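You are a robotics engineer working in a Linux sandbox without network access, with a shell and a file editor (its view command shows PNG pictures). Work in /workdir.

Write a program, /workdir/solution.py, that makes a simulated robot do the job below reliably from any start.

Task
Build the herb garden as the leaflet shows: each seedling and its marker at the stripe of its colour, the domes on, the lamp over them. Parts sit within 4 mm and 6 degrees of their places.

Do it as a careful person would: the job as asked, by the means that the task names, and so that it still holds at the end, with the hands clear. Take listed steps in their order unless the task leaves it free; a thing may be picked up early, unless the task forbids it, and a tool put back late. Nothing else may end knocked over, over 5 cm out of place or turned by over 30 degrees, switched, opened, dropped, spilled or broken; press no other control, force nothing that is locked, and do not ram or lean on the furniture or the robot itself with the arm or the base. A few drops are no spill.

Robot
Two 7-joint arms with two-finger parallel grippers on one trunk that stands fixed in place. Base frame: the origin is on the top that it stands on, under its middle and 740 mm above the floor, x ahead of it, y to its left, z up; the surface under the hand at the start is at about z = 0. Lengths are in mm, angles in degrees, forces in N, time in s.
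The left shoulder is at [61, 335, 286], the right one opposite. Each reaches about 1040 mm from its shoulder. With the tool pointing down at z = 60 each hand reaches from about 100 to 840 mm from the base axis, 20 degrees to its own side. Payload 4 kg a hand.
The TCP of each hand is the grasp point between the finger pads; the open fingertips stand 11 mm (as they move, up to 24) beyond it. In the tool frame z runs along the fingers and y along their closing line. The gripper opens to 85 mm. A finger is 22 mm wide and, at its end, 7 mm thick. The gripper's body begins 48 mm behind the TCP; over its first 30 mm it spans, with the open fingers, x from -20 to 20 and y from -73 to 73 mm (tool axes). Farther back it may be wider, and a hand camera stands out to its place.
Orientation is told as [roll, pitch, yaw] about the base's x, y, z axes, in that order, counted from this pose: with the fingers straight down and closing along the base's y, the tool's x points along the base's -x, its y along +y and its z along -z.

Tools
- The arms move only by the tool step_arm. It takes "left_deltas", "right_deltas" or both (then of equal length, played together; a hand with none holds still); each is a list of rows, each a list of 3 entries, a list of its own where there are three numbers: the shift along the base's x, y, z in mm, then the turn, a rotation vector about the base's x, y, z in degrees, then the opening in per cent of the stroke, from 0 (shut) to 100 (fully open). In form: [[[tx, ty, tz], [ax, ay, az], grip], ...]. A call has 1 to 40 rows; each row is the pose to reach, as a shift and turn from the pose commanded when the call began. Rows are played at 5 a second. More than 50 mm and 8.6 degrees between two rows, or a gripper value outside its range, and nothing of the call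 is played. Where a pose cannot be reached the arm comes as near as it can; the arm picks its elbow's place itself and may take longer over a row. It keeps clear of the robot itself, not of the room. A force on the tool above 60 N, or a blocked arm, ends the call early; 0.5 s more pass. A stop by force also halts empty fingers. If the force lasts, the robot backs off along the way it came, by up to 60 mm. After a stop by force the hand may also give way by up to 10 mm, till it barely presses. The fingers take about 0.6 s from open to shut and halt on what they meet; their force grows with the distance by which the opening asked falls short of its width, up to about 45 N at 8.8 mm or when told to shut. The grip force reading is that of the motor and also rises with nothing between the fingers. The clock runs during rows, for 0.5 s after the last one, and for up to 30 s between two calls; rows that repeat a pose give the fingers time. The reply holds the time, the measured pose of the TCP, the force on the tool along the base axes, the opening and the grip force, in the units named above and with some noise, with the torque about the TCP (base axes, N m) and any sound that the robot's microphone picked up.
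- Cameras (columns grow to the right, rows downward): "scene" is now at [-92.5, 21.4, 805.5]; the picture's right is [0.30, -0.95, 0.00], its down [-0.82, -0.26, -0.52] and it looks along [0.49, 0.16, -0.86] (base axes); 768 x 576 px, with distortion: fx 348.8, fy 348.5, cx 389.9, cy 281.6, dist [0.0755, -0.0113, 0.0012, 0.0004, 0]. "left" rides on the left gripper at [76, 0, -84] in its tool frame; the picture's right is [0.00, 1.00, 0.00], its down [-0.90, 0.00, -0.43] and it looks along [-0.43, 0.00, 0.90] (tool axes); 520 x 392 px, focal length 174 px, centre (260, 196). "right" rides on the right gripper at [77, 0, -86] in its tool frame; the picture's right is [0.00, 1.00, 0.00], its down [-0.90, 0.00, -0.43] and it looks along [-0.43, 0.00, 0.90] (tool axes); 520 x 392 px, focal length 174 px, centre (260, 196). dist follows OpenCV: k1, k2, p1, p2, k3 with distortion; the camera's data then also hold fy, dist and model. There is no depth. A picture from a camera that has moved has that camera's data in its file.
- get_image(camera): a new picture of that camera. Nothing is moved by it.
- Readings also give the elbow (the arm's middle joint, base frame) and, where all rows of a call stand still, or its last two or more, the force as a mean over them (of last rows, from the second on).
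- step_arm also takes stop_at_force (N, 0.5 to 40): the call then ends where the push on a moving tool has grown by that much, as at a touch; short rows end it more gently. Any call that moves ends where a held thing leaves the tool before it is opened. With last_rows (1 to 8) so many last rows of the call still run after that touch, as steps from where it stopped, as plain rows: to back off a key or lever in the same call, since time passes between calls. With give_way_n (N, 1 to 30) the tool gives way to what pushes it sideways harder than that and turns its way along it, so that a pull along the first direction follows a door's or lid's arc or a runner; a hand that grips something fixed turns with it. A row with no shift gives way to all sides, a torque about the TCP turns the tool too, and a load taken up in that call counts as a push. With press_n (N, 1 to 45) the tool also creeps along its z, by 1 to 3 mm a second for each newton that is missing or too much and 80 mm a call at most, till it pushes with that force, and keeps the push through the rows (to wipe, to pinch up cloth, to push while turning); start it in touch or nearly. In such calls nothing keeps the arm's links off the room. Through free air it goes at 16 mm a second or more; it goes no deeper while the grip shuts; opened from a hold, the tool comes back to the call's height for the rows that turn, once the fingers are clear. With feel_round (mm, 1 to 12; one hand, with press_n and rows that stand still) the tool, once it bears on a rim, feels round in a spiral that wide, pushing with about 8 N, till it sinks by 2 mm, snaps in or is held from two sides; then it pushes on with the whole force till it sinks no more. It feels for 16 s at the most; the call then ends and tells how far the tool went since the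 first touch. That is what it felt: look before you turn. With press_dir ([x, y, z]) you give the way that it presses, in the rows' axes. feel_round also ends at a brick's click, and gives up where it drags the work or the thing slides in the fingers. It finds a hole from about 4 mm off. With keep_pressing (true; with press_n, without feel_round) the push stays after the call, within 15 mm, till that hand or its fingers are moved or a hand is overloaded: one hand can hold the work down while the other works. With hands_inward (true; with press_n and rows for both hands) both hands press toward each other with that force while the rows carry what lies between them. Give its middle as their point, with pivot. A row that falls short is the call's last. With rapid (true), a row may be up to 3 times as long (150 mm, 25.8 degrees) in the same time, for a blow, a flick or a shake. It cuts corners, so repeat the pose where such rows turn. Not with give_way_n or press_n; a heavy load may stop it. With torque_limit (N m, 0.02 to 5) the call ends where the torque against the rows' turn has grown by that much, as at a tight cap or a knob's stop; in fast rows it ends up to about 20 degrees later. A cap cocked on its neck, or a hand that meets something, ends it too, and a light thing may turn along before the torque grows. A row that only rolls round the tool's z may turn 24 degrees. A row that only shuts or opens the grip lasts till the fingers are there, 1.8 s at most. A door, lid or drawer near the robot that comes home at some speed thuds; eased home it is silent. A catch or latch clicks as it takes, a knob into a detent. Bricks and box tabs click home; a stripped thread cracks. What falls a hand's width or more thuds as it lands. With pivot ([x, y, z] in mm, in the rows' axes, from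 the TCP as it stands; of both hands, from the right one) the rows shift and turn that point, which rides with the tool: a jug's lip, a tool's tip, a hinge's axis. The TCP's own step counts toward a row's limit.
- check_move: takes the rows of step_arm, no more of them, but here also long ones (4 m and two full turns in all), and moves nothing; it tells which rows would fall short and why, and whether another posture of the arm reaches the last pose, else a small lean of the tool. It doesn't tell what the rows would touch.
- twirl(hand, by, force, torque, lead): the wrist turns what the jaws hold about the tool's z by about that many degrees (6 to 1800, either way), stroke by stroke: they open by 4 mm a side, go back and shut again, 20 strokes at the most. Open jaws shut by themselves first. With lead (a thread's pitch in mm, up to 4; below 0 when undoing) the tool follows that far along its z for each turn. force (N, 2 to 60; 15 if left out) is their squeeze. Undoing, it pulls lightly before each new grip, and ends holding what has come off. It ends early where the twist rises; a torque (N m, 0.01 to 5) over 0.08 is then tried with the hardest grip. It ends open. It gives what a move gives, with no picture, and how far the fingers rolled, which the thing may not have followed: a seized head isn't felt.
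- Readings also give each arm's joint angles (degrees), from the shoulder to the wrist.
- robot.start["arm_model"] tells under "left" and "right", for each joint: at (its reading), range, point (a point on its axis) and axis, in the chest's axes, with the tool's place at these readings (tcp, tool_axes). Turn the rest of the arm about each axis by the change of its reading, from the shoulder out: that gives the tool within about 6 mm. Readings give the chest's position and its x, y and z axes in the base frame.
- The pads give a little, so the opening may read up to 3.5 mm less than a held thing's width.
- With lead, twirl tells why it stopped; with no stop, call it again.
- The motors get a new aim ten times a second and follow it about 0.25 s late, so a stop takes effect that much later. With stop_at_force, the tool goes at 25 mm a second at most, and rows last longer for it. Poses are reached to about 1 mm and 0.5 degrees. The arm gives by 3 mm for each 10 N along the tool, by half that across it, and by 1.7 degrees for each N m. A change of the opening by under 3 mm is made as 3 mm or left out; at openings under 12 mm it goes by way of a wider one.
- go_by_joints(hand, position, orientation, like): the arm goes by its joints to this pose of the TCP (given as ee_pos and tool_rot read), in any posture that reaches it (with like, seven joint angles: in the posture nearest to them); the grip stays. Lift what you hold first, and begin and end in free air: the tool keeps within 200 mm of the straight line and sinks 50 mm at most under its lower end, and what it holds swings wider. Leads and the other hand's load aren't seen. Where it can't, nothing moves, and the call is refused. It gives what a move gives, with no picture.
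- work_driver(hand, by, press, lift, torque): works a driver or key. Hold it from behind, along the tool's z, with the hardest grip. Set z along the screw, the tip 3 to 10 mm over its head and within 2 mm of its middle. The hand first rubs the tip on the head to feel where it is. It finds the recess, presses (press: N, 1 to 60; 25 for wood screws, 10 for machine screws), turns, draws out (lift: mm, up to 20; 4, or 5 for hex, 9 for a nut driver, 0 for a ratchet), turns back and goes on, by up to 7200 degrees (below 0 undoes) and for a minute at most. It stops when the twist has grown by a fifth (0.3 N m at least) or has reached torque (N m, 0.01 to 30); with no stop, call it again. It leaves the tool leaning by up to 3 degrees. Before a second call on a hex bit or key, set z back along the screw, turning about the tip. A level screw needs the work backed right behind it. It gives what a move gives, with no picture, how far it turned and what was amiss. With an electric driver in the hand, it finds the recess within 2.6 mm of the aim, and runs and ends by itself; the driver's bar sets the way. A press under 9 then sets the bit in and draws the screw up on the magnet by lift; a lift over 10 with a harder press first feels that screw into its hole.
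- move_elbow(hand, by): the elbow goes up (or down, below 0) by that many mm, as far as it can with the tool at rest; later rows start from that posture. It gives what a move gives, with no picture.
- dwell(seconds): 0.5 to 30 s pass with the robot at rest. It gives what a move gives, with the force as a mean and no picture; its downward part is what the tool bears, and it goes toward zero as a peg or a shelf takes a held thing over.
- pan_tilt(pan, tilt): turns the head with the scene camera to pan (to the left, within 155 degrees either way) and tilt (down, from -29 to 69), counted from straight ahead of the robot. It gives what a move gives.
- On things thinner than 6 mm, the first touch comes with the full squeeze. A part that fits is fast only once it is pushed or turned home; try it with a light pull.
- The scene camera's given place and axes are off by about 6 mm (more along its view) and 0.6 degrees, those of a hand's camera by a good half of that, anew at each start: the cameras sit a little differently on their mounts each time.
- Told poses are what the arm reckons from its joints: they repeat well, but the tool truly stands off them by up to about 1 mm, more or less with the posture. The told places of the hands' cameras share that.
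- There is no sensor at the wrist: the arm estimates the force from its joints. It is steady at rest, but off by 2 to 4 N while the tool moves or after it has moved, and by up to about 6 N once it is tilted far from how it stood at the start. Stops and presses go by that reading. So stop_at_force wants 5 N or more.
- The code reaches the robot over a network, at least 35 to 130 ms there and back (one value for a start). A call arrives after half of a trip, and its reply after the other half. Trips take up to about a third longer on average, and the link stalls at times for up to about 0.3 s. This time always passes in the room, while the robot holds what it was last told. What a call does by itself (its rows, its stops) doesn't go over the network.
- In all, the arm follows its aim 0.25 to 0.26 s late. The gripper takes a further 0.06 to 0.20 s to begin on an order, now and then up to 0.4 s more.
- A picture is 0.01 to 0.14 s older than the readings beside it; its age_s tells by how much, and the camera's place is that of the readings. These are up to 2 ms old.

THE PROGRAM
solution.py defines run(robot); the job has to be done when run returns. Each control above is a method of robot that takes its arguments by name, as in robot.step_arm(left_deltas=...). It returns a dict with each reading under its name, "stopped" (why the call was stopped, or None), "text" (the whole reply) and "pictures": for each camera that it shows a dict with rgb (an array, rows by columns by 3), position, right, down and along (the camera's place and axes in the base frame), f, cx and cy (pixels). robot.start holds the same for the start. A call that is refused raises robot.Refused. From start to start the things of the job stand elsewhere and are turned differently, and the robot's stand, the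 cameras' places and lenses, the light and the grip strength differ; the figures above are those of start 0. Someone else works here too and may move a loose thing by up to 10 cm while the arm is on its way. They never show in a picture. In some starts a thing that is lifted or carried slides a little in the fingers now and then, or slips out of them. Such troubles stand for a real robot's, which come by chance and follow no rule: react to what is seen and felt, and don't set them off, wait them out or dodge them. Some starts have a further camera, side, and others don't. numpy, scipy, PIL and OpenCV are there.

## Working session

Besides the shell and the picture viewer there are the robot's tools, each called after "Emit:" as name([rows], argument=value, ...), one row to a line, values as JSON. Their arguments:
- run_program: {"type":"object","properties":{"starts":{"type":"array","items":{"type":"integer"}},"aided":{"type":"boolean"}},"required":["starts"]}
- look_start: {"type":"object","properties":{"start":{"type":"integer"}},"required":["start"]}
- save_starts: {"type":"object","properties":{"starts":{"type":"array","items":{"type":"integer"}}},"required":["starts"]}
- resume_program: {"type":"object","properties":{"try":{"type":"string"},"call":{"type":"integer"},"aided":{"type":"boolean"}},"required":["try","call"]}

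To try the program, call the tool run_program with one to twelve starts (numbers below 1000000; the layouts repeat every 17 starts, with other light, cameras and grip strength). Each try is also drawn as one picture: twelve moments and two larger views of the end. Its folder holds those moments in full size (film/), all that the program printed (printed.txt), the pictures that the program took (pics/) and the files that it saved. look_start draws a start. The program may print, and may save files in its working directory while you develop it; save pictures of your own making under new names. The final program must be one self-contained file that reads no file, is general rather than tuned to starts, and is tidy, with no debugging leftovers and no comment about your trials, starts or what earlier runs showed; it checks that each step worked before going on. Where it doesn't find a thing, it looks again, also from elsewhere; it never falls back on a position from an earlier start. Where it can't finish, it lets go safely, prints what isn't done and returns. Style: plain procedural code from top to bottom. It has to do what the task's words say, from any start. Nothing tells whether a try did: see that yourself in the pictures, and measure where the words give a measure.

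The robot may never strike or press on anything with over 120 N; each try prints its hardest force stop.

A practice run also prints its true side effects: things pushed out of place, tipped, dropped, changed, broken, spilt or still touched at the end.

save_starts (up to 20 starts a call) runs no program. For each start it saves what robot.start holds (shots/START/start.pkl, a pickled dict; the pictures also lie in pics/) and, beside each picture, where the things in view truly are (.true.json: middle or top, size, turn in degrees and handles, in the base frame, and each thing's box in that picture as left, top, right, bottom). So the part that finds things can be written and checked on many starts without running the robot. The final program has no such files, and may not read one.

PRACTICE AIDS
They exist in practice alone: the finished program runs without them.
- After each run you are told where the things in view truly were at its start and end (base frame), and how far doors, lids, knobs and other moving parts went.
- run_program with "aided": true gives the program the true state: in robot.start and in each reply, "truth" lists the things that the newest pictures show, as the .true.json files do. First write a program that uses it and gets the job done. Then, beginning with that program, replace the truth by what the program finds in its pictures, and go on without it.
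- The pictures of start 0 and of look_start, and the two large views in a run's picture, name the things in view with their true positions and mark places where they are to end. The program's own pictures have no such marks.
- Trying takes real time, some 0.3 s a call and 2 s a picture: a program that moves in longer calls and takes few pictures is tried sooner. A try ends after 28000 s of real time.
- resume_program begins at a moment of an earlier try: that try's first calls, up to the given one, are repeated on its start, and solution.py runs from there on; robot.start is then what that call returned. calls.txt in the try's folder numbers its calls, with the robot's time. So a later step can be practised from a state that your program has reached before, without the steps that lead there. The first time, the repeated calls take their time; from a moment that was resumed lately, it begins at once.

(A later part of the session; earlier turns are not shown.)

View /workdir/tmp/a.png

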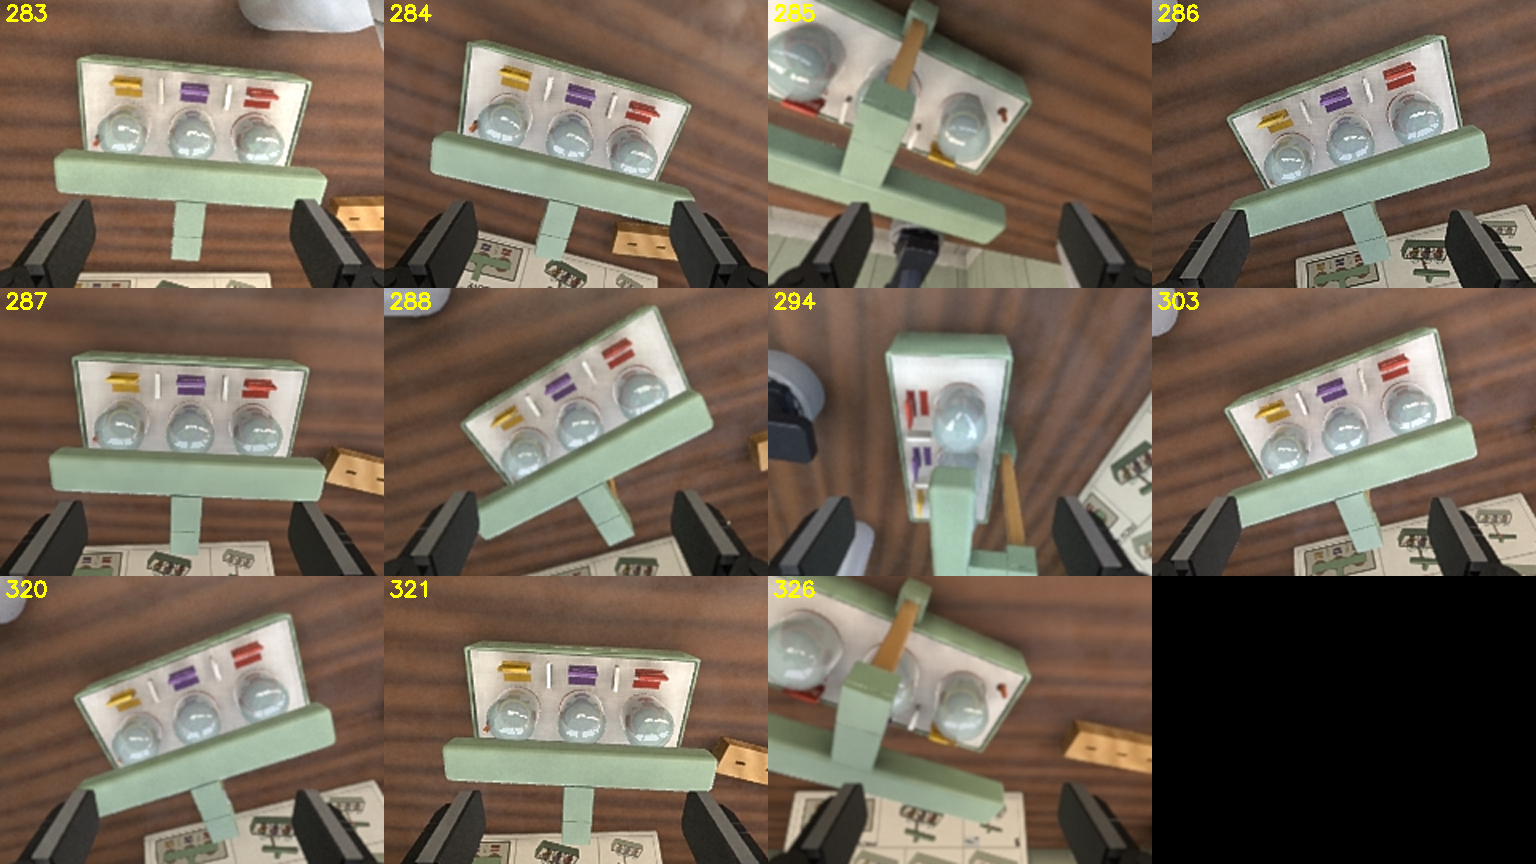

